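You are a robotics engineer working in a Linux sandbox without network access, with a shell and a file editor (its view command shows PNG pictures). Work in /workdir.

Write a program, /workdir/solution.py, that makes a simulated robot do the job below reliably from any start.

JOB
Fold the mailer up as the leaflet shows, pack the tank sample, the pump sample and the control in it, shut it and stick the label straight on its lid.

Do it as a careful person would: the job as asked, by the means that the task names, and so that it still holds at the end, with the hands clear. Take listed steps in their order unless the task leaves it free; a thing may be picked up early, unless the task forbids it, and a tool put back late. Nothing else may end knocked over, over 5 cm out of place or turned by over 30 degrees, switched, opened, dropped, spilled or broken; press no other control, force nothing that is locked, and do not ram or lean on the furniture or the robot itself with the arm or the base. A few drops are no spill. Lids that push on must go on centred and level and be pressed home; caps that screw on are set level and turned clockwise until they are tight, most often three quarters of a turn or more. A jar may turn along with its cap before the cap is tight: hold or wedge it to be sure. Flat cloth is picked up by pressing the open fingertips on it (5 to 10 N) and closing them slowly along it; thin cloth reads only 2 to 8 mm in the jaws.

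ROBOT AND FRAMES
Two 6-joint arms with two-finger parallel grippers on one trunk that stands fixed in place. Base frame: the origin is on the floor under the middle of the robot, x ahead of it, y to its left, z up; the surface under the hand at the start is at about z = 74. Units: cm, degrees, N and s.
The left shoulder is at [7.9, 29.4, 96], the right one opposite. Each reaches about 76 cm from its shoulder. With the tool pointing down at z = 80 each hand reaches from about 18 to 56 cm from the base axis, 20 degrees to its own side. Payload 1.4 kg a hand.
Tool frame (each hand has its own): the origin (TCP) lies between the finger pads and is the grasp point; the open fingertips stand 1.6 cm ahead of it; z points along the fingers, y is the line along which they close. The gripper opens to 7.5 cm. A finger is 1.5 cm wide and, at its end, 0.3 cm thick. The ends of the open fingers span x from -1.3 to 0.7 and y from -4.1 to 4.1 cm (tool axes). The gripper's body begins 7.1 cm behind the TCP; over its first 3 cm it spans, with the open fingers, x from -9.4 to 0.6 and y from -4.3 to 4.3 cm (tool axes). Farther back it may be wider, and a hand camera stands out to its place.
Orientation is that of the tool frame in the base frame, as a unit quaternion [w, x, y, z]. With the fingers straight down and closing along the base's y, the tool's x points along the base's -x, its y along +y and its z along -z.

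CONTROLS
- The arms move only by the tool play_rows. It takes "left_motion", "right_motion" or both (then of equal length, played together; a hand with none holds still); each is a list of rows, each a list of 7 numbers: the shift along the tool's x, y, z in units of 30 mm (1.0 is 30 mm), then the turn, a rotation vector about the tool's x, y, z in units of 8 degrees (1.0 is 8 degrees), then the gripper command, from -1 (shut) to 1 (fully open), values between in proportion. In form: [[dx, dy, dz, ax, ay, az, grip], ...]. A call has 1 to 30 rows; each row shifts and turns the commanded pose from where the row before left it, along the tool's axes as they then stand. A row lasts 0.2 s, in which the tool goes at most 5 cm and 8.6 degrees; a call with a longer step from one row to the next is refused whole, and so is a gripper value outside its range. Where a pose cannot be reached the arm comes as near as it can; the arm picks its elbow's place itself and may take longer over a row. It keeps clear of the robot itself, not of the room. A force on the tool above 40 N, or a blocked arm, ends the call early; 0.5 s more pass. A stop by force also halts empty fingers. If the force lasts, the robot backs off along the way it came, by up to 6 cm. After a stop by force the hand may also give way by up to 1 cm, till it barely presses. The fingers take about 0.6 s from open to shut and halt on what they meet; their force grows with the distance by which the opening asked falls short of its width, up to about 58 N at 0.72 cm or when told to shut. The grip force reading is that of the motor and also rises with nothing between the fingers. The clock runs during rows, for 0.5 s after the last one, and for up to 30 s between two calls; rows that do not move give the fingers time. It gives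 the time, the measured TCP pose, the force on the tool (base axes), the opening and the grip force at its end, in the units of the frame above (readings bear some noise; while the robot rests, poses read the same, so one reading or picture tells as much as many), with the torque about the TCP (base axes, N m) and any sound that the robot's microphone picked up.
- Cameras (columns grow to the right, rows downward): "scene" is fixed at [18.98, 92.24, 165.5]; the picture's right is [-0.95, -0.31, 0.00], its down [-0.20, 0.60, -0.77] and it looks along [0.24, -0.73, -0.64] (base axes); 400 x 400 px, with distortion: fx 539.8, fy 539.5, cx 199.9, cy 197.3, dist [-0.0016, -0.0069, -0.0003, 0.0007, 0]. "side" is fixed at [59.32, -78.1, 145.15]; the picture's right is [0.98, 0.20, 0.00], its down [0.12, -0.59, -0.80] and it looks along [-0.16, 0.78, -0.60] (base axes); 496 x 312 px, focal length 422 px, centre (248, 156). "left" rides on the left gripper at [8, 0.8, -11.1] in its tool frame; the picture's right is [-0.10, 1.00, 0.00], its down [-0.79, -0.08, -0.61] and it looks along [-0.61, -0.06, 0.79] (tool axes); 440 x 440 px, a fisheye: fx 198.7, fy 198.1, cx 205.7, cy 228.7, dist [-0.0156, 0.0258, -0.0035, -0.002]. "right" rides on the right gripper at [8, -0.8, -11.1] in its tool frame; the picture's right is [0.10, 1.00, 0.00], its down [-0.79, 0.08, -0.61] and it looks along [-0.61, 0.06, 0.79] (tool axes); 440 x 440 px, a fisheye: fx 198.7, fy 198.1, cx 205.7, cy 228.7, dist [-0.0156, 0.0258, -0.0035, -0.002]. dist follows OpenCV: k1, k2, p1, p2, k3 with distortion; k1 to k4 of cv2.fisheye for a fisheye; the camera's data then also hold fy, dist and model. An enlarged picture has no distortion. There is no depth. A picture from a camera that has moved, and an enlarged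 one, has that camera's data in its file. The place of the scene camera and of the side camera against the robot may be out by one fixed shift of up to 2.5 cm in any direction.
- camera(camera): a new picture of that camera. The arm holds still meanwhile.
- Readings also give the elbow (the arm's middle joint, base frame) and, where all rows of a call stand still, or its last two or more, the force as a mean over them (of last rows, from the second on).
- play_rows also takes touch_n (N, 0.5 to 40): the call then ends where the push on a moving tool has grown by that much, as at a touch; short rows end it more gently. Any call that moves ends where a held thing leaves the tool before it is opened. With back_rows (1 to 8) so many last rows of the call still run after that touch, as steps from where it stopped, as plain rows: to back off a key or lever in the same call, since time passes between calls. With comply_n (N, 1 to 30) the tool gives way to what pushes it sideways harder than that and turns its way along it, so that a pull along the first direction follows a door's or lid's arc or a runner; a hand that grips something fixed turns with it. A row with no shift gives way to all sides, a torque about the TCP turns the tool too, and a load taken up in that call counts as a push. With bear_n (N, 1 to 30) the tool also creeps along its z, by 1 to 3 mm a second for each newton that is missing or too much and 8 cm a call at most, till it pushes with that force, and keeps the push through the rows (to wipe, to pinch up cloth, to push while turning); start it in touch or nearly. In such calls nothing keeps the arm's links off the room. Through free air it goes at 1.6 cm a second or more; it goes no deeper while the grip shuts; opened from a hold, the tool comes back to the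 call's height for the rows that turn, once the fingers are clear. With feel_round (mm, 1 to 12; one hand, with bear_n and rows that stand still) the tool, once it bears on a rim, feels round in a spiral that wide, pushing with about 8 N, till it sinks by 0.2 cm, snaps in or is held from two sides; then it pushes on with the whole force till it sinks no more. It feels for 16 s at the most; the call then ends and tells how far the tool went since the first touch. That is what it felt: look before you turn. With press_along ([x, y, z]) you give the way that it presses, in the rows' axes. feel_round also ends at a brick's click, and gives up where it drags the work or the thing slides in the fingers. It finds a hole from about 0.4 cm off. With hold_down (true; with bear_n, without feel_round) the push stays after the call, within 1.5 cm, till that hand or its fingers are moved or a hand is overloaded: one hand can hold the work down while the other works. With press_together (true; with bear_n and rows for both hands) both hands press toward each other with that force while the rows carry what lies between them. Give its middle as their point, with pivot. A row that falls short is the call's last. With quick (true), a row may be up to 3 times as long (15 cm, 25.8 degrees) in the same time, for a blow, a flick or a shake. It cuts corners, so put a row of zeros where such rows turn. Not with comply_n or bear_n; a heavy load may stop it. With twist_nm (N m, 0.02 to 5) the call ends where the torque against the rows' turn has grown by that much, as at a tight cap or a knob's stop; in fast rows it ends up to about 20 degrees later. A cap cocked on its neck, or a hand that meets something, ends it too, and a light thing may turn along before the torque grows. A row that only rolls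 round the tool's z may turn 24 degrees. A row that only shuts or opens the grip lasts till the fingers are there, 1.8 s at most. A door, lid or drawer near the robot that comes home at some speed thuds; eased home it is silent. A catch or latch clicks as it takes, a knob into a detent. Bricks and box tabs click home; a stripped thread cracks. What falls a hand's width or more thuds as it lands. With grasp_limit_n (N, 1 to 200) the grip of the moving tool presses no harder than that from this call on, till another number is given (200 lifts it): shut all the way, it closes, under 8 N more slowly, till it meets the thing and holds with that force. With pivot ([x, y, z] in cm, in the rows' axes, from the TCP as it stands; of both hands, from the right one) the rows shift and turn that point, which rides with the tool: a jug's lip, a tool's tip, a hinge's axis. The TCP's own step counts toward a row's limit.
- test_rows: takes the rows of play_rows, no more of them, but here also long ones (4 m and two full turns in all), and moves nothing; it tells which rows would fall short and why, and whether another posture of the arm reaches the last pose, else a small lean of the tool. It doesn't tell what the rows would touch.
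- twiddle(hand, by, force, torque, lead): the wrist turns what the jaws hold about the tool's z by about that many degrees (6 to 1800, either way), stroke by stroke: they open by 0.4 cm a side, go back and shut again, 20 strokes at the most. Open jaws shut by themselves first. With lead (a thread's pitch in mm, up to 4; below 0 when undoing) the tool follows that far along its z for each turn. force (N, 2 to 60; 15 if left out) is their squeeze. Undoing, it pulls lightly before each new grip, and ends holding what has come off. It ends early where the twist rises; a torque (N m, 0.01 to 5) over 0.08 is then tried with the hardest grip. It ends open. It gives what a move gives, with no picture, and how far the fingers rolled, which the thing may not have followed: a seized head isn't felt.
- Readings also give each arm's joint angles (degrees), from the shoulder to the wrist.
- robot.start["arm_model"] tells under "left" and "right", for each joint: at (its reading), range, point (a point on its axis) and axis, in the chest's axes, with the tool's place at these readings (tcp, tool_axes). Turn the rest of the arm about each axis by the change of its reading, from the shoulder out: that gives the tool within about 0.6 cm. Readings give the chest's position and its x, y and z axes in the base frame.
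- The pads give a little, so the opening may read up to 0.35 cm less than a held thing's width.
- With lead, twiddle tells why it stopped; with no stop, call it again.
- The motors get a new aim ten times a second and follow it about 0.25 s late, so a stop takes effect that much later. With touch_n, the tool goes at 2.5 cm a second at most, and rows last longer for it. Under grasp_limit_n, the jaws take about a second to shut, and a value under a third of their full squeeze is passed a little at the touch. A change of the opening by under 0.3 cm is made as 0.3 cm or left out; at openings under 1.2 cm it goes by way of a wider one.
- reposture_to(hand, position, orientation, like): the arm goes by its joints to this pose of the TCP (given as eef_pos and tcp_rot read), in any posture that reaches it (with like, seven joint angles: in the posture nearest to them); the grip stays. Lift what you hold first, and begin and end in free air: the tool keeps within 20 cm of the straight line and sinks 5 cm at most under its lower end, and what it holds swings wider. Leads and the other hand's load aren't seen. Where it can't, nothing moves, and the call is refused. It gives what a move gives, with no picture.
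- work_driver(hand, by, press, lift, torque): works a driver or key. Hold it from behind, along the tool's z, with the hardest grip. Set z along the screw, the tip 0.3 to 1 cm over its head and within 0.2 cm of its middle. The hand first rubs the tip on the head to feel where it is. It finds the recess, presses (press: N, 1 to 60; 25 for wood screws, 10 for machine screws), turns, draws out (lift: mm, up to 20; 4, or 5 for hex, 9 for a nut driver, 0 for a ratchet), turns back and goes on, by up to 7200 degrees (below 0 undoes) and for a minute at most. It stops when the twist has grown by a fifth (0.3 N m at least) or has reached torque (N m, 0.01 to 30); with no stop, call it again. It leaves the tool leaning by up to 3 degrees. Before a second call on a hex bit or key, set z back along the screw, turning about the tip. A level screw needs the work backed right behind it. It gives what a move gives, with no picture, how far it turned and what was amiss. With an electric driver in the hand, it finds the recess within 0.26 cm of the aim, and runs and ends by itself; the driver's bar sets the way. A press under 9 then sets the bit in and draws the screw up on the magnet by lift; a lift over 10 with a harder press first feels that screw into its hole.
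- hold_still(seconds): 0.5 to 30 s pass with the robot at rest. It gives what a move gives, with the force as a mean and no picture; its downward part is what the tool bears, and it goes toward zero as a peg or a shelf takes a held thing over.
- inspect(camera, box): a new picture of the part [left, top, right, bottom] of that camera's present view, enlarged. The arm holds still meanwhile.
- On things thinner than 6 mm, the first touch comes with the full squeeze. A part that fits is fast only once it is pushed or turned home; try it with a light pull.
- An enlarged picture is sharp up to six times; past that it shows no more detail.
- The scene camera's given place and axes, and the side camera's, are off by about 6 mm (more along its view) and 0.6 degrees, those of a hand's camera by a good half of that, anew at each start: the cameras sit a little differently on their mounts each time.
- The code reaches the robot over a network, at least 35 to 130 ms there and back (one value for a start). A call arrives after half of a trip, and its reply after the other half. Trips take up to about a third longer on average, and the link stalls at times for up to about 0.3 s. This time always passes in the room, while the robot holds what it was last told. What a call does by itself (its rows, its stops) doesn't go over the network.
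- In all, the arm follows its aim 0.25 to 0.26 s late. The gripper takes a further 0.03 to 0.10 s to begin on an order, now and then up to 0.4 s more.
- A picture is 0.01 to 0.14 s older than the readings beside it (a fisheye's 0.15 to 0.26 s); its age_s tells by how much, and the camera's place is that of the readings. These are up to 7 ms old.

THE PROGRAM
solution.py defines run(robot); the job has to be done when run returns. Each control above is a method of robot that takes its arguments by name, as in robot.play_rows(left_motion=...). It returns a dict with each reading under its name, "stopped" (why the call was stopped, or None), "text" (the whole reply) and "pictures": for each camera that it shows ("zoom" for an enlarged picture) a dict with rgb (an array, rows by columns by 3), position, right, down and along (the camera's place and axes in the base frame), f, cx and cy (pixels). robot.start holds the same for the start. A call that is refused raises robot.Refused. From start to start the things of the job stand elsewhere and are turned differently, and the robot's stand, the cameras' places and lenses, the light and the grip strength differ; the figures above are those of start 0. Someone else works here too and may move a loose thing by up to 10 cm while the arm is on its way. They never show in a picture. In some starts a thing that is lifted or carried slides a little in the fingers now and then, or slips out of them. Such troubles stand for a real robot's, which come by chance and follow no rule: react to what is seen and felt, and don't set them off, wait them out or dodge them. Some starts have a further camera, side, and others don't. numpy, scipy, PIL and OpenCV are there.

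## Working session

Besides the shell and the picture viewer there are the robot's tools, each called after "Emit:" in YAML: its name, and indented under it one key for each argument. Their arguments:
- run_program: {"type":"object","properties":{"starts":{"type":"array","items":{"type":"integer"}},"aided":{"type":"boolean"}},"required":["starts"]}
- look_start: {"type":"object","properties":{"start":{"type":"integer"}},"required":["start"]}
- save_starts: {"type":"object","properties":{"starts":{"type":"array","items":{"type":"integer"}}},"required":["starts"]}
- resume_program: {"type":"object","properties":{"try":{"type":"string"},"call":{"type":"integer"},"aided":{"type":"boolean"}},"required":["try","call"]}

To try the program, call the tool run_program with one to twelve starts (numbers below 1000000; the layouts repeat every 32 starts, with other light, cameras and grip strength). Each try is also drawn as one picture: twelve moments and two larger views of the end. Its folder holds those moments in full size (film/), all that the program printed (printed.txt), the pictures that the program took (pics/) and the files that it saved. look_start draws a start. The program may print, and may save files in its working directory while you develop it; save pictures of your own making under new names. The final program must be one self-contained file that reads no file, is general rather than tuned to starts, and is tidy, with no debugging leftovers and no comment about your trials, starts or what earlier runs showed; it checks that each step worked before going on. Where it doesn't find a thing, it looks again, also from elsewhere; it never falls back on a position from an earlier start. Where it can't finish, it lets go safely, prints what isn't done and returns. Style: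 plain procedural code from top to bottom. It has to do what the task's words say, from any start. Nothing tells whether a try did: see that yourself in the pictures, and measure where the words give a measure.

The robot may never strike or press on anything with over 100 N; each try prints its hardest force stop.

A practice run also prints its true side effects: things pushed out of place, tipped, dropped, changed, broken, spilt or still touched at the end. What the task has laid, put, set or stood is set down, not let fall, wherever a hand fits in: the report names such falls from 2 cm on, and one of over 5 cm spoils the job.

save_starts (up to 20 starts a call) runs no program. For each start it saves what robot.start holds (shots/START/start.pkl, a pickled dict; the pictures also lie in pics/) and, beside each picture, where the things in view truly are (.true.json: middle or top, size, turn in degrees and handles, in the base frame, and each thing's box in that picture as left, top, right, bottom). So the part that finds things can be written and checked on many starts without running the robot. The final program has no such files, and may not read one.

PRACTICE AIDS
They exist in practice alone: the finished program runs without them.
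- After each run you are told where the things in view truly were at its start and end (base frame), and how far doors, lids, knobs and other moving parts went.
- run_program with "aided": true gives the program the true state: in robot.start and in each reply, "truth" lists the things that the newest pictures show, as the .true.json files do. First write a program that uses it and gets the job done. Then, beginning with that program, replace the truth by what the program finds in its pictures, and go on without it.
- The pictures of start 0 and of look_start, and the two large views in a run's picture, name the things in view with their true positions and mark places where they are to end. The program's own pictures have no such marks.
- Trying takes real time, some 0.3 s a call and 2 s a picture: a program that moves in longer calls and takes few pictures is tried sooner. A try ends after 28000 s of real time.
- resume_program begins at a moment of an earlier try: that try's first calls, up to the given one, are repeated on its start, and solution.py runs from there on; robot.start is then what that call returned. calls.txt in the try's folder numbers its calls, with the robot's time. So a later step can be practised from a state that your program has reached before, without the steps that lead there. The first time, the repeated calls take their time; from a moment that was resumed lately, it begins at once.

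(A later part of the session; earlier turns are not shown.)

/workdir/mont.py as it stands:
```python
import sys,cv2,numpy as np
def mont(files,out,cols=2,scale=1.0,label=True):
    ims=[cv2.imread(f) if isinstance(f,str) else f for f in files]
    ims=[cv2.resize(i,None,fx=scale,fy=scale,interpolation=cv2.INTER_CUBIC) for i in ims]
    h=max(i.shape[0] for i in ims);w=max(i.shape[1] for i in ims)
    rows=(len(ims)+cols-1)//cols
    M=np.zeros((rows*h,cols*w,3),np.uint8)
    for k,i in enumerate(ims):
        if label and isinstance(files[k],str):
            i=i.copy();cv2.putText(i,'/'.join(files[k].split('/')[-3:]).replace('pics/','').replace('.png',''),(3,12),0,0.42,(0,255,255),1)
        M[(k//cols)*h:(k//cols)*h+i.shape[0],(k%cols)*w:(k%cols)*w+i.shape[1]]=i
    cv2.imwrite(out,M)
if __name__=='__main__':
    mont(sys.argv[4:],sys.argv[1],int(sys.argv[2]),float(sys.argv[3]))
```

```bash
cd /workdir; python3 -c "import mujoco" ; pip list 2>/dev/null | head -30; cat > lib.py <<'E'
import numpy as np, cv2, time, pickle, os
from scipy.spatial.transform import Rotation as Rot
HANDS=('left','right')
class S: robot=None; cmd={}; grip={}; last=None; model=None; n=0; truth={}
def unit(v): v=np.asarray(v,float); return v/np.linalg.norm(v)
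def rotv(v): return Rot.from_rotvec(v).as_matrix()
def rot(axis,deg): return rotv(unit(axis)*np.radians(deg))
def logr(R): return Rot.from_matrix(R).as_rotvec()
def frame(z,y):
    z=unit(z); y=unit(np.asarray(y,float)-z*np.dot(y,z)); return np.column_stack([np.cross(y,z),y,z])
def meas(h):
    q=S.last[h+'_tcp_rot']; return np.array(S.last[h+'_eef_pos'],float),Rot.from_quat([q[1],q[2],q[3],q[0]]).as_matrix()
def note(r):
    S.n+=1
    if 't' in r: S.last=r
    for t in r.get('truth',[]) or []: S.truth[t['name']]=t
    return r
def init(robot):
    S.robot=robot; note(robot.start); S.n=0
    S.model=robot.start.get('arm_model')
    if S.last is not None:
      for h in HANDS: S.cmd[h]=meas(h); S.grip[h]=1.0
def save(name): pickle.dump((S.cmd,S.grip,S.last,S.model,S.truth),open('/workdir/st_%s.pkl'%name,'wb'))
def load(robot,name):
    S.robot=robot; S.cmd,S.grip,S.last,S.model,S.truth=pickle.load(open('/workdir/st_%s.pkl'%name,'rb'))
def gw(w): return float(np.clip(w/7.5*2-1,-1,1))
def steps(a,b,cm,deg):
    return max(1,int(np.ceil(max(np.linalg.norm(b[0]-a[0])/cm,np.degrees(np.linalg.norm(logr(a[1].T@b[1])))/deg)-1e-9)))
def between(a,b,f): return a[0]+(b[0]-a[0])*f, a[1]@rotv(logr(a[1].T@b[1])*f)
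def play(paths,cm=4.0,deg=8.0,rest=0,**kw):
    """paths: hand -> list of (p,R[,grip]); equal length"""
    hs=list(paths); cur={h:S.cmd[h] for h in hs}; g=dict(S.grip); rows={h:[] for h in hs}; poses={h:[] for h in hs}
    for i in range(len(paths[hs[0]])):
        tg={h:(np.asarray(paths[h][i][0],float),paths[h][i][1]) for h in hs}
        n=max(steps(cur[h],tg[h],cm,deg) for h in hs)
        for h in hs:
            if len(paths[h][i])>2 and paths[h][i][2] is not None: g[h]=paths[h][i][2]
            a=cur[h]
            for k in range(1,n+1):
                b=between(cur[h],tg[h],k/n)
                rows[h].append([*map(float,a[1].T@(b[0]-a[0])/3),*map(float,np.degrees(logr(a[1].T@b[1]))/8),g[h]]); poses[h].append(b); a=b
            cur[h]=tg[h]
    for h in hs:
        rows[h]+=[[0,0,0,0,0,0,g[h]]]*rest; poses[h]+=[cur[h]]*rest
    N=len(rows[hs[0]])
    for k in range(0,N,30):
        r=note(S.robot.play_rows(**{h+'_motion':rows[h][k:k+30] for h in hs},**kw))
        for h in hs:
            S.cmd[h]=poses[h][min(k+29,N-1)]; S.grip[h]=rows[h][min(k+29,N-1)][6]
        if r['stopped'] or 'bear_n' in kw:
            for h in hs: S.cmd[h]=meas(h)
        if r['stopped']: break
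    return r
def go(h,p,R=None,g=None,**kw): return play({h:[(p,S.cmd[h][1] if R is None else R,g)]},**kw)
def rel(h,d,**kw): return go(h,S.cmd[h][0]+np.asarray(d,float),**kw)
def show(tag,h):
    p,R=meas(h); c=S.cmd[h]
    print('#%d %s %s t=%.1f p=%s dp=%s dR=%.1f F=%s w=%.2f stop=%s'%(S.n,tag,h,S.last['t'],p.round(2),(p-c[0]).round(2),np.degrees(np.linalg.norm(logr(c[1].T@R))),S.last[h+'_wrist_force'],S.last[h+'_width'],S.last['stopped']))
def cam(c): return note(S.robot.camera(camera=c))['pictures'][c]
def project(c,P):
    P=np.atleast_2d(P)-c['position']; X=np.stack([P@c['right'],P@c['down'],P@c['along']],-1)
    if c.get('model')=='fisheye':
        r=np.hypot(X[:,0],X[:,1])+1e-9; th=np.arctan2(r,X[:,2]); k=c['dist']; t2=th*th
        s=th*(1+t2*(k[0]+t2*(k[1]+t2*(k[2]+t2*k[3]))))/r
        return np.stack([c['f']*X[:,0]*s+c['cx'],c['fy']*X[:,1]*s+c['cy']],-1)
    return np.stack([c['f']*X[:,0]/X[:,2]+c['cx'],c.get('fy',c['f'])*X[:,1]/X[:,2]+c['cy']],-1)
FIX={}
def zoom(c,P,size):
    if c not in FIX: FIX[c]=cam(c)
    k=FIX[c]; u=project(k,np.asarray(P,float))[0]; s=size/2*k['f']/np.linalg.norm(P-k['position'])
    H,W=k['rgb'].shape[:2]
    return note(S.robot.inspect(camera=c,box=[int(max(0,u[0]-s)),int(max(0,u[1]-s)),int(min(W,u[0]+s)),int(min(H,u[1]+s))]))['pictures']['zoom']
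def mailer():
    t=S.truth['mailer']; return np.array([*t['centre'][:2],74.0]),rot([0,0,1],t['yaw'])
def angles(r=None):
    ts=S.truth.values()
    t=S.truth['mailer']
    print('   mailer',t['centre'],t['yaw'],t['tilt'],{t['name'][7:]:t['now'] for t in ts if 'now' in t and abs(t['now'])>0.4})
E
cat > solution.py <<'E'
import sys; sys.path.insert(0,'/workdir')
from lib import *
def run(robot):
    init(robot); FIX.update({c:robot.start['pictures'][c] for c in ('scene','side')})
    o,M=mailer(); W=lambda x,y,z=0:o+M@np.array([x,y,z],float)
    ex,ey,ez=M.T
    # gripper pictures
    p,R=S.cmd['left']
    zoom('scene',p+[2,0,6],22); zoom('side',p+[2,0,6],22)
    go('left',p,R@rot([0,0,1],-80),-1); zoom('scene',p+[2,0,6],22); zoom('side',p+[2,0,6],22); cam('left')
    Rl=frame(-ez-0.0*ex+0.3*ex,-ex); Rr=frame(-ez-0.2*ex,-ex)
    play({'left':[(W(-3,0,8),Rl,-1)],'right':[(W(23.5,0,12),Rr,-1)]}); show('over','left'); show('over','right')
    cam('left'); cam('right')
    go('left',W(-3,0,0.5),touch_n=4); show('touch','left')
    r=rel('left',[0,0,0],rest=4,bear_n=10,hold_down=True); show('hold','left'); print(r['text'][-400:])
    go('right',W(23.5,0,3.5)); show('low','right')
    r=go('right',W(23.5,0,0.5),touch_n=3); show('touch','right'); print(r['text'][-400:])
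    zoom('scene',W(21,0,2),20); cam('right')
    r=rel('right',-3*ex,touch_n=4); show('slide','right'); angles()
    zoom('scene',W(21,0,2),20); cam('right')
    save('a')
E
```

```text
(no output)
```

Emit:
run_program:
  starts: [0]
  aided: true

```text
start 0: the program ran to its end; ended at 14 s after 18 calls; force stops 0; side effects: none; picture: runs/005_start0/film.png
truly, at the start (base frame, cm): mailer middle [38.9, -0.7, 74.1], turned -102.0 degrees; tank sample middle [42.1, 31.8, 75.7], turned -121.0 degrees; mailer inside top [39.3, -0.8, 74.3], turned -102.0 degrees; pump sample middle [55.2, 18.7, 75.7], turned -37.0 degrees; control middle [60.1, 28.1, 75.7], turned -14.0 degrees; label middle [55.5, -27.8, 81.5], turned -85.0 degrees; mailer left inner wall middle [42.7, 17.0, 74.1], turned to -0.0 degrees (shut 90.0, open 0.0); mailer left wall top middle [42.0, 13.9, 74.1], turned to -0.0 degrees (shut 90.0, open 0.0); mailer left front ear middle [33.4, 11.4, 74.1], turned to -0.0 degrees (shut 90.0, open 0.0); mailer left outer wall middle [41.3, 10.8, 74.1], turned to -0.0 degrees (shut 90.0, open 0.0); mailer left back ear middle [48.9, 8.1, 74.1], turned to 0.0 degrees (shut 90.0, open 0.0); mailer front wall middle [31.0, 1.0, 74.1], turned to 0.0 degrees (shut 90.0, open 0.0); mailer left lid wing middle [56.6, 5.5, 74.1], turned to 0.0 degrees (shut 90.0, open 0.0); mailer back wall middle [46.8, -2.4, 74.1], turned to -0.0 degrees (shut 90.0, open 0.0); mailer lid middle [54.5, -4.1, 74.1], turned to -0.0 degrees (shut 90.0, open 0.0); white lead middle [38.4, 49.0, 74.2]
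truly, at the end (base frame, cm): mailer middle [38.9, -0.7, 74.1], turned -102.0 degrees; tank sample middle [42.1, 31.8, 75.7], turned -121.0 degrees; mailer inside top [39.3, -0.8, 74.3], turned -102.0 degrees; pump sample middle [55.2, 18.7, 75.7], turned -37.0 degrees; control middle [60.1, 28.1, 75.7], turned -14.0 degrees; label middle [55.5, -27.8, 81.5], turned -85.0 degrees; mailer right inner wall middle [35.1, -18.5, 74.1], turned to -0.0 degrees (shut 90.0, open 0.0); mailer right wall top middle [35.8, -15.4, 74.1], turned to -0.0 degrees (shut 90.0, open 0.0); mailer back wall middle [46.8, -2.4, 74.1], turned to -0.0 degrees (shut 90.0, open 0.0); mailer front wall middle [31.0, 1.0, 74.1], turned to 0.0 degrees (shut 90.0, open 0.0); mailer left outer wall middle [41.3, 10.8, 74.1], turned to -0.0 degrees (shut 90.0, open 0.0); mailer right outer wall middle [36.4, -12.2, 74.1], turned to -0.0 degrees (shut 90.0, open 0.0); mailer left back ear middle [48.9, 8.1, 74.1], turned to 0.0 degrees (shut 90.0, open 0.0); mailer left front ear middle [33.4, 11.4, 74.1], turned to -0.0 degrees (shut 90.0, open 0.0); mailer left wall top middle [42.0, 13.9, 74.1], turned to -0.0 degrees (shut 90.0, open 0.0); mailer right back ear middle [44.4, -12.9, 74.1], turned to 0.0 degrees (shut 90.0, open 0.0)
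truly, parts that move: mailer left inner wall turns from 90 (shut) to 0 (open) degrees: -0 at the start, -0 to -0 on the way, -0 at the end; mailer left wall top turns from 90 (shut) to 0 (open) degrees: -0 at the start, -0 to -0 on the way, -0 at the end; mailer left front ear turns from 90 (shut) to 0 (open) degrees: -0 at the start, -0 to -0 on the way, -0 at the end; mailer left outer wall turns from 90 (shut) to 0 (open) degrees: -0 at the start, -0 to -0 on the way, -0 at the end; mailer left back ear turns from 90 (shut) to 0 (open) degrees: 0 at the start, 0 to 0 on the way, 0 at the end; mailer front wall turns from 90 (shut) to 0 (open) degrees: 0 at the start, 0 to 0 on the way, 0 at the end; mailer left lid wing turns from 90 (shut) to 0 (open) degrees: 0 at the start, 0 to 0 on the way, 0 at the end; mailer back wall turns from 90 (shut) to 0 (open) degrees: -0 at the start, -0 to -0 on the way, -0 at the end
#7 over left t=5.8 p=[39.57  2.32 82.07] dp=[0.05 0.09 0.07] dR=0.4 F=[-5.5, 3.0, 0.3] w=0.00 stop=None
#7 over right t=5.8 p=[ 34.02 -23.8   86.1 ] dp=[ 0.01 -0.11  0.1 ] dR=0.4 F=[0.7, -1.0, 1.4] w=0.00 stop=None
#10 touch left t=7.4 p=[39.65  2.39 80.73] dp=[0. 0. 0.] dR=0.0 F=[0.1, 1.3, 0.1] w=0.00 stop=stopped in row 1 (left hand): the force on the tool changed by as much as was asked; the commanded pose now lies on the row's line, as far along as the tool got
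#11 hold left t=9.1 p=[39.66  1.72 79.24] dp=[0. 0. 0.] dR=0.0 F=[0.2, 0.3, 0.9] w=0.00 stop=None
force: [-0.1, -0.9, 0.0]
right_mean force: [-0.12, -0.26, -0.02]
right_moment: [0.02, 0.01, -0.01]
right_width: 0.0
right_gripper_force: 41.5
right_joint angles: [3.9, 15.4, 0.0, 115.8, 45.8, 79.3, 16.1]
right_elbow: [14.99, -29.4, 121.5]
left joints allow a turn about the tool's z of: [140.0, -100.0]
chest position: [-0.0, 0.0, 96.0]
chest axes: [[1.0, 0.0, 0.0], [0.0, 1.0, 0.0], [0.0, 0.0, 1.0]]
#12 low right t=10.5 p=[ 34.24 -23.84  77.68] dp=[ 0.23 -0.15  0.18] dR=0.3 F=[-0.1, 0.5, 1.5] w=0.00 stop=None
#13 touch right t=12.3 p=[ 34.04 -23.81  75.54] dp=[0. 0. 0.] dR=0.0 F=[-0.5, -0.2, 0.0] w=0.00 stop=stopped in row 1 (right hand): the force on the tool changed by as much as was asked; the commanded pose now lies on the row's line, as far along as the tool got
3.9, 30.7, 0.0, 123.6, 22.9, 79.3, 16.2]
right_elbow: [21.39, -29.0, 118.7]
right joints allow a turn about the tool's z of: [100.0, -140.0]
chest position: [-0.0, 0.0, 96.0]
chest axes: [[1.0, 0.0, 0.0], [0.0, 1.0, 0.0], [0.0, 0.0, 1.0]]
stopped in row 1 (right hand): the force on the tool changed by as much as was asked; the commanded pose now lies on the row's line, as far along as the tool got
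#16 slide right t=13.4 p=[ 34.02 -23.7   75.54] dp=[0. 0. 0.] dR=0.0 F=[1.2, 0.7, 0.5] w=0.00 stop=stopped in row 1 (right hand): the force on the tool changed by as much as was asked; the commanded pose now lies on the row's line, as far along as the tool got
   mailer [38.9, -0.7, 74.1] -102.0 0 {}
```

```bash
cd /workdir; ls runs/005_start0/pics/*.png; python3 mont.py v/a.png 3 1.3 $(ls runs/005_start0/pics/*.png | grep -v 000_)
```

```text
runs/005_start0/pics/000_left.png
runs/005_start0/pics/000_right.png
runs/005_start0/pics/000_scene.png
runs/005_start0/pics/000_side.png
runs/005_start0/pics/001_zoom.png
runs/005_start0/pics/002_zoom.png
runs/005_start0/pics/004_zoom.png
runs/005_start0/pics/005_zoom.png
runs/005_start0/pics/006_left.png
runs/005_start0/pics/009_left.png
runs/005_start0/pics/010_right.png
runs/005_start0/pics/016_zoom.png
runs/005_start0/pics/017_right.png
runs/005_start0/pics/019_zoom.png
runs/005_start0/pics/020_right.png
```

View /workdir/v/a.png

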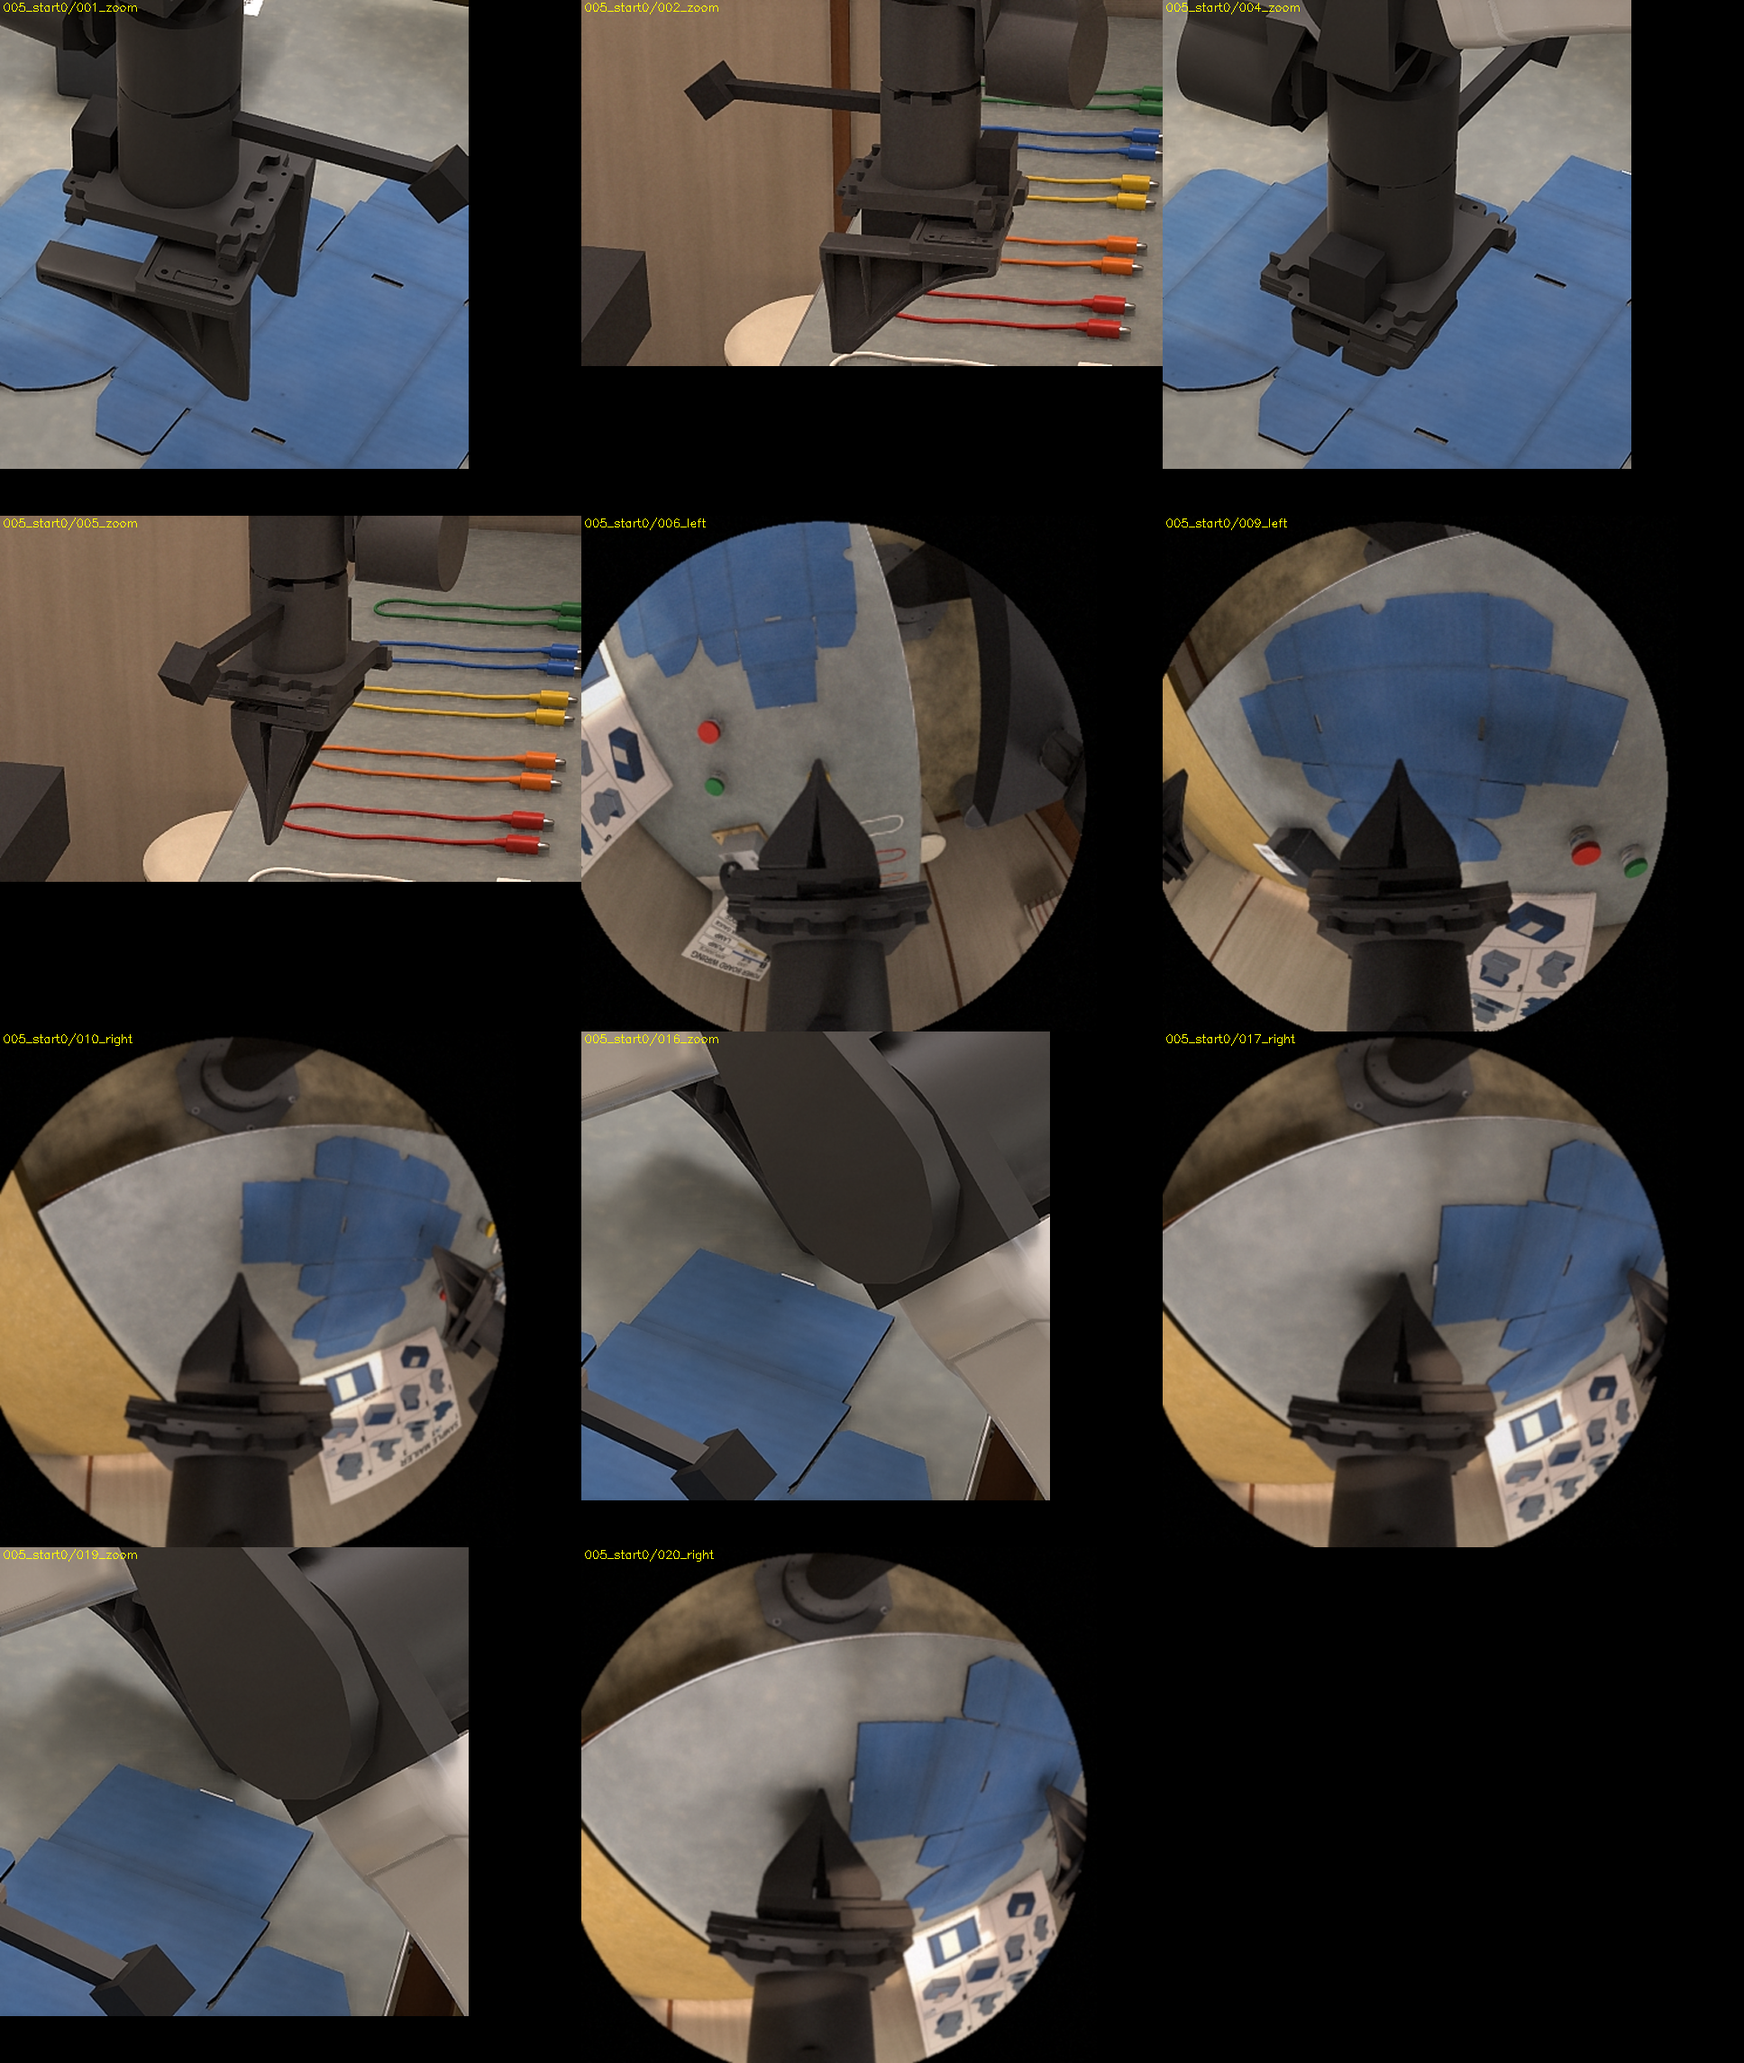

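```bash
cd /workdir; sed -i "s/S.last\['stopped'\]))/str(S.last['stopped'])[:70]))/" lib.py; cat > solution.py <<'E'
import sys; sys.path.insert(0,'/workdir')
from lib import *
def run(robot):
    init(robot); FIX.update({c:robot.start['pictures'][c] for c in ('scene','side')})
    o,M=mailer(); W=lambda x,y,z=0:o+M@np.array([x,y,z],float)
    ex,ey,ez=M.T
    Rl=frame(-ez+0.4*ex,-ex); Rr=frame(-ez-0.2*ex,-ex)
    play({'left':[(W(-5,0,8),Rl,-0.98),(W(-5,0,2.5),Rl)],'right':[(W(23.5,0,12),Rr,-0.98),(W(23.5,0,2.5),Rr)]}); show('over','left'); show('over','right')
    for i in range(5):
        rel('left',[0,0,-0.4],rest=2); show('down','left')
    go('right',W(23.5,0,1.45)); show('low','right')
    for x in (22,21.5,21,20.6):
        go('right',W(x,0,1.45),cm=1); show('slide %s'%x,'right'); print(M.T@(meas('right')[0]-o))
    cam('right'); angles()
    for a in (5,10,20,30):
        L=11.6; go('right',W(8.8+L*np.cos(np.radians(a)),0,1.45+L*np.sin(np.radians(a))),cm=0.5); show('lift %s'%a,'right'); cam('right'); angles()
    save('a')
E
cat > pics.sh <<'E'
#!/bin/bash
# usage: pics.sh cols scale [pattern] [rundir]
d=${4:-$(ls -d runs/* | tail -1)}
python3 mont.py v/a.png $1 $2 $(ls $d/pics/*.png | grep -v 000_ | grep -E "${3:-.}")
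E
chmod +x pics.sh
```

```text
(no output)
```

Emit:
run_program:
  starts: [0]
  aided: true

```text
start 0: the program ran to its end; ended at 18 s after 20 calls; force stops 0; side effects: lab box is still touched; picture: runs/006_start0/film.png
truly, at the start (base frame, cm): mailer middle [38.9, -0.7, 74.1], turned -102.0 degrees; tank sample middle [42.1, 31.8, 75.7], turned -121.0 degrees; mailer inside top [39.3, -0.8, 74.3], turned -102.0 degrees; pump sample middle [55.2, 18.7, 75.7], turned -37.0 degrees; control middle [60.1, 28.1, 75.7], turned -14.0 degrees; label middle [55.5, -27.8, 81.5], turned -85.0 degrees; mailer left inner wall middle [42.7, 17.0, 74.1], turned to -0.0 degrees (shut 90.0, open 0.0); mailer left wall top middle [42.0, 13.9, 74.1], turned to -0.0 degrees (shut 90.0, open 0.0); mailer left front ear middle [33.4, 11.4, 74.1], turned to -0.0 degrees (shut 90.0, open 0.0); mailer left outer wall middle [41.3, 10.8, 74.1], turned to -0.0 degrees (shut 90.0, open 0.0); mailer left back ear middle [48.9, 8.1, 74.1], turned to 0.0 degrees (shut 90.0, open 0.0); mailer front wall middle [31.0, 1.0, 74.1], turned to 0.0 degrees (shut 90.0, open 0.0); mailer left lid wing middle [56.6, 5.5, 74.1], turned to 0.0 degrees (shut 90.0, open 0.0); mailer back wall middle [46.8, -2.4, 74.1], turned to -0.0 degrees (shut 90.0, open 0.0); mailer lid middle [54.5, -4.1, 74.1], turned to -0.0 degrees (shut 90.0, open 0.0); white lead middle [38.4, 49.0, 74.2]
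truly, at the end (base frame, cm): mailer middle [38.9, -0.7, 74.1], turned -102.0 degrees; tank sample middle [42.1, 31.8, 75.7], turned -121.0 degrees; mailer inside top [39.3, -0.8, 74.3], turned -102.0 degrees; pump sample middle [55.2, 18.7, 75.7], turned -37.0 degrees; control middle [60.1, 28.1, 75.7], turned -14.0 degrees; label middle [55.5, -27.8, 81.5], turned -85.0 degrees; mailer left outer wall middle [41.4, 10.8, 74.1], turned to 0.0 degrees (shut 90.0, open 0.0); mailer right inner wall middle [35.0, -18.4, 74.2], turned to 0.8 degrees (shut 90.0, open 0.0); mailer right wall top middle [35.7, -15.4, 74.2], turned to 0.7 degrees (shut 90.0, open 0.0); mailer left back ear middle [48.9, 8.1, 74.1], turned to 0.0 degrees (shut 90.0, open 0.0); mailer left wall top middle [42.0, 13.9, 74.2], turned to -0.0 degrees (shut 90.0, open 0.0); mailer left front ear middle [33.4, 11.5, 74.2], turned to 0.0 degrees (shut 90.0, open 0.0); mailer back wall middle [46.8, -2.4, 74.1], turned to 0.0 degrees (shut 90.0, open 0.0); mailer front wall middle [31.0, 1.0, 74.2], turned to 0.0 degrees (shut 90.0, open 0.0); mailer right outer wall middle [36.4, -12.2, 74.2], turned to 0.1 degrees (shut 90.0, open 0.0); mailer left inner wall middle [42.7, 17.0, 74.2], turned to -0.0 degrees (shut 90.0, open 0.0)
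truly, parts that move: mailer left inner wall turns from 90 (shut) to 0 (open) degrees: -0 at the start, -0 to -0 on the way, -0 at the end; mailer left wall top turns from 90 (shut) to 0 (open) degrees: -0 at the start, -0 to -0 on the way, -0 at the end; mailer left front ear turns from 90 (shut) to 0 (open) degrees: -0 at the start, -0 to -0 on the way, 0 at the end; mailer left outer wall turns from 90 (shut) to 0 (open) degrees: -0 at the start, -0 to -0 on the way, 0 at the end; mailer left back ear turns from 90 (shut) to 0 (open) degrees: 0 at the start, 0 to 0 on the way, 0 at the end; mailer front wall turns from 90 (shut) to 0 (open) degrees: 0 at the start, 0 to 0 on the way, 0 at the end; mailer left lid wing turns from 90 (shut) to 0 (open) degrees: 0 at the start, 0 to 0 on the way, 0 at the end; mailer back wall turns from 90 (shut) to 0 (open) degrees: -0 at the start, -0 to -0 on the way, 0 at the end
#1 over left t=2.6 p=[40.06  4.26 76.71] dp=[0.12 0.07 0.21] dR=0.6 F=[0.1, 1.2, 1.0] w=0.00 stop=None
#1 over right t=2.6 p=[ 34.16 -23.87  76.69] dp=[ 0.15 -0.18  0.19] dR=0.5 F=[-0.3, -0.8, 1.9] w=0.00 stop=None
#2 down left t=3.7 p=[40.08  4.24 76.31] dp=[0.14 0.05 0.21] dR=0.6 F=[-1.1, 0.7, -0.2] w=0.00 stop=None
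#3 down left t=4.9 p=[40.1   4.25 75.96] dp=[0.16 0.06 0.26] dR=0.6 F=[-0.7, 0.2, 0.9] w=0.00 stop=None
#4 down left t=6.0 p=[40.1   4.26 75.81] dp=[0.16 0.07 0.51] dR=0.6 F=[-0.3, 1.2, 1.3] w=0.00 stop=None
#5 down left t=7.2 p=[40.1   4.27 75.77] dp=[0.16 0.08 0.87] dR=0.6 F=[0.0, 0.1, 3.9] w=0.00 stop=None
#6 down left t=8.4 p=[40.1   4.26 75.75] dp=[0.16 0.07 1.25] dR=0.6 F=[-1.6, 2.0, 4.3] w=0.00 stop=None
#7 low right t=9.1 p=[ 34.11 -23.8   75.59] dp=[ 0.1  -0.11  0.14] dR=0.4 F=[0.4, -0.1, 1.7] w=0.00 stop=None
#8 slide 22 right t=10.1 p=[ 34.07 -22.38  75.56] dp=[-0.26 -0.16  0.11] dR=0.1 F=[-2.4, -0.8, 0.7] w=0.00 stop=None
[22.21045345 -0.21692745  1.56      ]
#9 slide 21.5 right t=10.8 p=[ 34.12 -21.88  75.48] dp=[-0.31 -0.15  0.03] dR=0.3 F=[-2.8, -1.0, 1.4] w=0.00 stop=None
[21.71098407 -0.27197592  1.48      ]
#10 slide 21 right t=11.6 p=[ 34.16 -21.79  75.48] dp=[-0.37 -0.55  0.03] dR=0.9 F=[-2.3, -3.0, 1.5] w=0.00 stop=None
[21.61463431 -0.25156207  1.48      ]
#11 slide 20.6 right t=12.4 p=[ 34.18 -21.74  75.47] dp=[-0.44 -0.89  0.02] dR=1.7 F=[-1.6, -3.9, 2.9] w=0.00 stop=None
[21.5615687 -0.2423947  1.47     ]
   mailer [38.9, -0.7, 74.1] -102.0 0 {}
#13 lift 5 right t=13.6 p=[ 34.07 -21.68  75.94] dp=[-0.6  -1.07 -0.52] dR=2.4 F=[2.3, -2.9, -4.2] w=0.00 stop=None
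   mailer [38.9, -0.7, 74.1] -102.0 0 {'right outer wall': 1.5}
#15 lift 10 right t=14.8 p=[ 34.07 -21.59  76.92] dp=[-0.63 -1.11 -0.54] dR=2.7 F=[-0.9, -2.9, -1.5] w=0.00 stop=None
   mailer [38.9, -0.7, 74.1] -102.0 0 {'right inner wall': 2.2, 'right wall top': 2.5, 'right outer wall': 4.0}
#17 lift 20 right t=16.4 p=[ 34.75 -20.34  79.14] dp=[-0.05 -0.37 -0.28] dR=1.1 F=[3.5, 0.0, -2.8] w=0.00 stop=None
   mailer [38.9, -0.7, 74.1] -102.0 0 {'right inner wall': 0.8, 'right wall top': 0.7}
#19 lift 30 right t=18.0 p=[ 34.91 -19.48  80.85] dp=[-0.07 -0.35 -0.4 ] dR=1.0 F=[0.0, -0.3, -1.3] w=0.00 stop=None
   mailer [38.9, -0.7, 74.1] -102.0 0 {'right inner wall': 0.8, 'right wall top': 0.7}
```

```bash
cd /workdir; ./pics.sh 3 1
```

```text
(no output)
```

View /workdir/v/a.png

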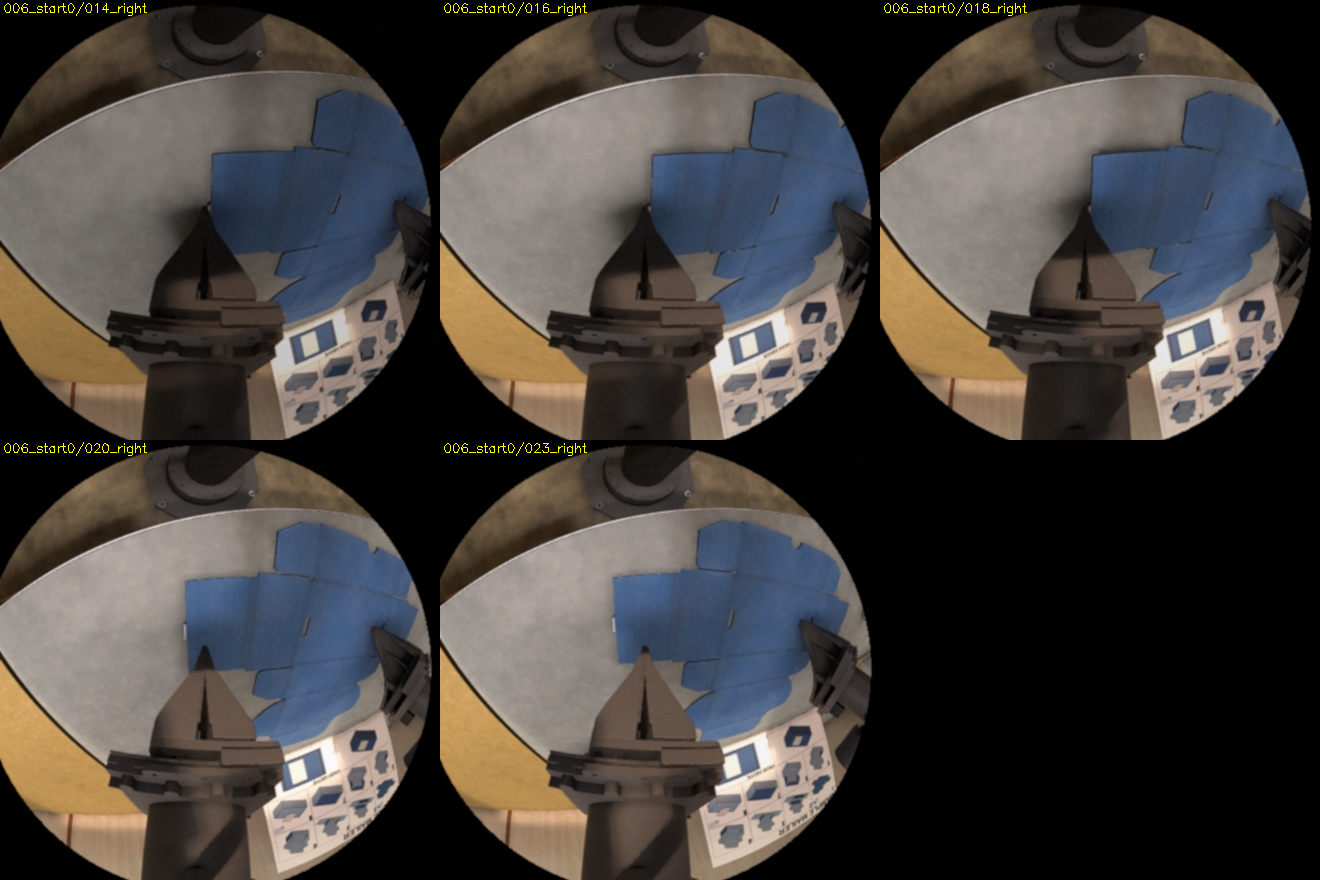

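```bash
cd /workdir; cat > solution.py <<'E'
import sys; sys.path.insert(0,'/workdir')
from lib import *
def run(robot):
    init(robot); FIX.update({c:robot.start['pictures'][c] for c in ('scene','side')})
    o,M=mailer(); W=lambda x,y,z=0:o+M@np.array([x,y,z],float)
    ex,ey,ez=M.T
    t=np.radians(22)
    Rl=frame(-ez+0.7*ex,-ex); Rr=frame(-ez*np.cos(t)+ey*np.sin(t),ey)
    w=2.0
    tip=np.array([-0.3,-w/2,1.6])
    T=lambda P,R=Rr:(P-R@tip,R,gw(w))
    X=3
    play({'left':[(W(X-1,7,8),Rl,-0.98),(W(X-1,7,2.5),Rl),(W(X-1,7,-0.5),Rl)],'right':[T(W(X,-12.5,10)),T(W(X,-12.5,2)),T(W(X,-12.5,-0.2))]}); show('over','left'); show('over','right')
    def tp(): p,R=meas('right'); print('    tip',(M.T@(p+R@tip-o)).round(2))
    tp()
    go('right',*T(W(X,-10.2,-0.2)),cm=0.7); show('slide','right'); tp()
    cam('right'); angles()
    L=5.1
    arc=lambda a,L=L:W(X,-5.15-L*np.cos(np.radians(a)),L*np.sin(np.radians(a)))
    for seg in ((5,10,15,20),(25,30,35,40),(50,60)):
        play({'right':[T(arc(a)) for a in seg]},cm=0.5); show('lift %s'%seg[-1],'right'); tp(); cam('right'); angles()
    go('right',*T(arc(60,8))); cam('right'); angles()
    for a in (60,90,120):
        play({'right':[T(W(X,-13,4)),T(W(X,-13,0.5)),T(arc(10,4.2))]+[T(arc(b,4.2)) for b in range(20,a+1,10)]},cm=2); show('push %s'%a,'right'); tp(); cam('right'); angles()
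        play({'right':[T(arc(b,4.2)) for b in range(a-10,10,-10)]+[T(W(X,-13,1))]},cm=2); cam('right'); angles()
    save('a')
E
```

```text
(no output)
```

Emit:
run_program:
  starts: [0]
  aided: true

```text
start 0: the program ran to its end; ended at 27 s after 23 calls; force stops 0; side effects: none; picture: runs/007_start0/film.png
truly, at the start (base frame, cm): mailer middle [38.9, -0.7, 74.1], turned -102.0 degrees; tank sample middle [42.1, 31.8, 75.7], turned -121.0 degrees; mailer inside top [39.3, -0.8, 74.3], turned -102.0 degrees; pump sample middle [55.2, 18.7, 75.7], turned -37.0 degrees; control middle [60.1, 28.1, 75.7], turned -14.0 degrees; label middle [55.5, -27.8, 81.5], turned -85.0 degrees; mailer left inner wall middle [42.7, 17.0, 74.1], turned to -0.0 degrees (shut 90.0, open 0.0); mailer left wall top middle [42.0, 13.9, 74.1], turned to -0.0 degrees (shut 90.0, open 0.0); mailer left front ear middle [33.4, 11.4, 74.1], turned to -0.0 degrees (shut 90.0, open 0.0); mailer left outer wall middle [41.3, 10.8, 74.1], turned to -0.0 degrees (shut 90.0, open 0.0); mailer left back ear middle [48.9, 8.1, 74.1], turned to 0.0 degrees (shut 90.0, open 0.0); mailer front wall middle [31.0, 1.0, 74.1], turned to 0.0 degrees (shut 90.0, open 0.0); mailer left lid wing middle [56.6, 5.5, 74.1], turned to 0.0 degrees (shut 90.0, open 0.0); mailer back wall middle [46.8, -2.4, 74.1], turned to -0.0 degrees (shut 90.0, open 0.0); mailer lid middle [54.5, -4.1, 74.1], turned to -0.0 degrees (shut 90.0, open 0.0); white lead middle [38.4, 49.0, 74.2]
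truly, at the end (base frame, cm): mailer middle [38.9, -0.7, 74.1], turned -102.0 degrees; tank sample middle [42.1, 31.8, 75.7], turned -121.0 degrees; mailer inside top [39.3, -0.8, 74.3], turned -102.0 degrees; pump sample middle [55.2, 18.7, 75.7], turned -37.0 degrees; control middle [60.1, 28.1, 75.7], turned -14.0 degrees; label middle [55.5, -27.8, 81.5], turned -85.0 degrees; mailer back wall middle [46.8, -2.4, 74.1], turned to -0.0 degrees (shut 90.0, open 0.0); mailer left back ear middle [48.9, 8.1, 74.1], turned to 0.0 degrees (shut 90.0, open 0.0); mailer lid middle [54.5, -4.1, 74.1], turned to -0.0 degrees (shut 90.0, open 0.0); mailer left outer wall middle [41.3, 10.8, 74.1], turned to -0.0 degrees (shut 90.0, open 0.0); mailer right front ear middle [28.9, -9.6, 74.1], turned to -0.0 degrees (shut 90.0, open 0.0); mailer right back ear middle [44.4, -12.9, 74.1], turned to 0.0 degrees (shut 90.0, open 0.0); mailer front wall middle [31.0, 1.0, 74.1], turned to 0.0 degrees (shut 90.0, open 0.0); mailer left lid wing middle [56.6, 5.5, 74.1], turned to 0.0 degrees (shut 90.0, open 0.0); mailer right outer wall middle [36.4, -12.2, 74.1], turned to -0.0 degrees (shut 90.0, open 0.0); mailer right wall top middle [35.8, -15.4, 74.1], turned to -0.0 degrees (shut 90.0, open 0.0)
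truly, parts that move: mailer left inner wall turns from 90 (shut) to 0 (open) degrees: -0 at the start, -0 to -0 on the way, -0 at the end; mailer left wall top turns from 90 (shut) to 0 (open) degrees: -0 at the start, -0 to -0 on the way, -0 at the end; mailer left front ear turns from 90 (shut) to 0 (open) degrees: -0 at the start, -0 to -0 on the way, -0 at the end; mailer left outer wall turns from 90 (shut) to 0 (open) degrees: -0 at the start, -0 to -0 on the way, -0 at the end; mailer left back ear turns from 90 (shut) to 0 (open) degrees: 0 at the start, 0 to 0 on the way, 0 at the end; mailer front wall turns from 90 (shut) to 0 (open) degrees: 0 at the start, 0 to 0 on the way, 0 at the end; mailer left lid wing turns from 90 (shut) to 0 (open) degrees: 0 at the start, 0 to 0 on the way, 0 at the end; mailer back wall turns from 90 (shut) to 0 (open) degrees: -0 at the start, -0 to -0 on the way, -0 at the end
#1 over left t=2.8 p=[44.08 -0.24 84.16] dp=[-1.25  3.87 10.66] dR=6.2 F=[-7.2, 4.3, -0.2] w=0.00 stop=None
#1 over right t=2.8 p=[ 28.36 -10.96  87.99] dp=[  1.93 -10.15  12.33] dR=23.1 F=[-1.2, -1.6, 0.5] w=2.03 stop=None
    tip [12.78 -8.46 12.18]
#2 slide right t=4.1 p=[ 30.62 -10.94  87.66] dp=[ 1.94 -9.65 12.  ] dR=22.3 F=[-2.2, -0.2, -0.8] w=2.03 stop=None
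    tip [12.3  -6.26 11.86]
   mailer [38.9, -0.7, 74.1] -102.0 0 {}
#4 lift 20 right t=5.8 p=[ 31.15 -10.64  89.4 ] dp=[ 2.22 -9.3  11.8 ] dR=22.3 F=[-1.1, -0.2, -2.9] w=2.03 stop=None
    tip [11.89 -5.8  13.6 ]
   mailer [38.9, -0.7, 74.1] -102.0 0 {}
#6 lift 40 right t=7.2 p=[ 32.18 -10.34  91.02] dp=[ 2.38 -8.81 11.88] dR=22.1 F=[-2.6, -2.1, -1.1] w=2.03 stop=None
    tip [11.38 -4.85 15.21]
   mailer [38.9, -0.7, 74.1] -102.0 0 {}
#8 lift 60 right t=8.6 p=[33.53 -9.97 92.1 ] dp=[ 2.4  -8.16 11.83] dR=22.1 F=[-2.6, -1.9, -1.2] w=2.03 stop=None
    tip [10.74 -3.6  16.29]
   mailer [38.9, -0.7, 74.1] -102.0 0 {}
   mailer [38.9, -0.7, 74.1] -102.0 0 {}
#12 push 60 right t=12.4 p=[ 33.8  -10.01  91.23] dp=[ 2.23 -8.11 11.73] dR=22.1 F=[-2.4, -1.4, -0.8] w=2.03 stop=None
    tip [10.72 -3.33 15.42]
   mailer [38.9, -0.7, 74.1] -102.0 0 {}
   mailer [38.9, -0.7, 74.1] -102.0 0 {}
#16 push 90 right t=17.6 p=[35.89 -9.56 91.68] dp=[ 2.27 -7.22 11.62] dR=22.1 F=[-3.2, -1.9, -1.6] w=2.03 stop=None
    tip [ 9.85 -1.38 15.87]
   mailer [38.9, -0.7, 74.1] -102.0 0 {}
   mailer [38.9, -0.7, 74.1] -102.0 0 {}
#20 push 120 right t=24.2 p=[37.82 -9.44 90.85] dp=[ 2.14 -6.66 11.35] dR=22.3 F=[-1.8, -1.7, 0.2] w=2.03 stop=None
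    tip [ 9.34  0.47 15.05]
   mailer [38.9, -0.7, 74.1] -102.0 0 {}
   mailer [38.9, -0.7, 74.1] -102.0 0 {}
```

```bash
cd /workdir; ./pics.sh 4 0.9
```

```text
(no output)
```

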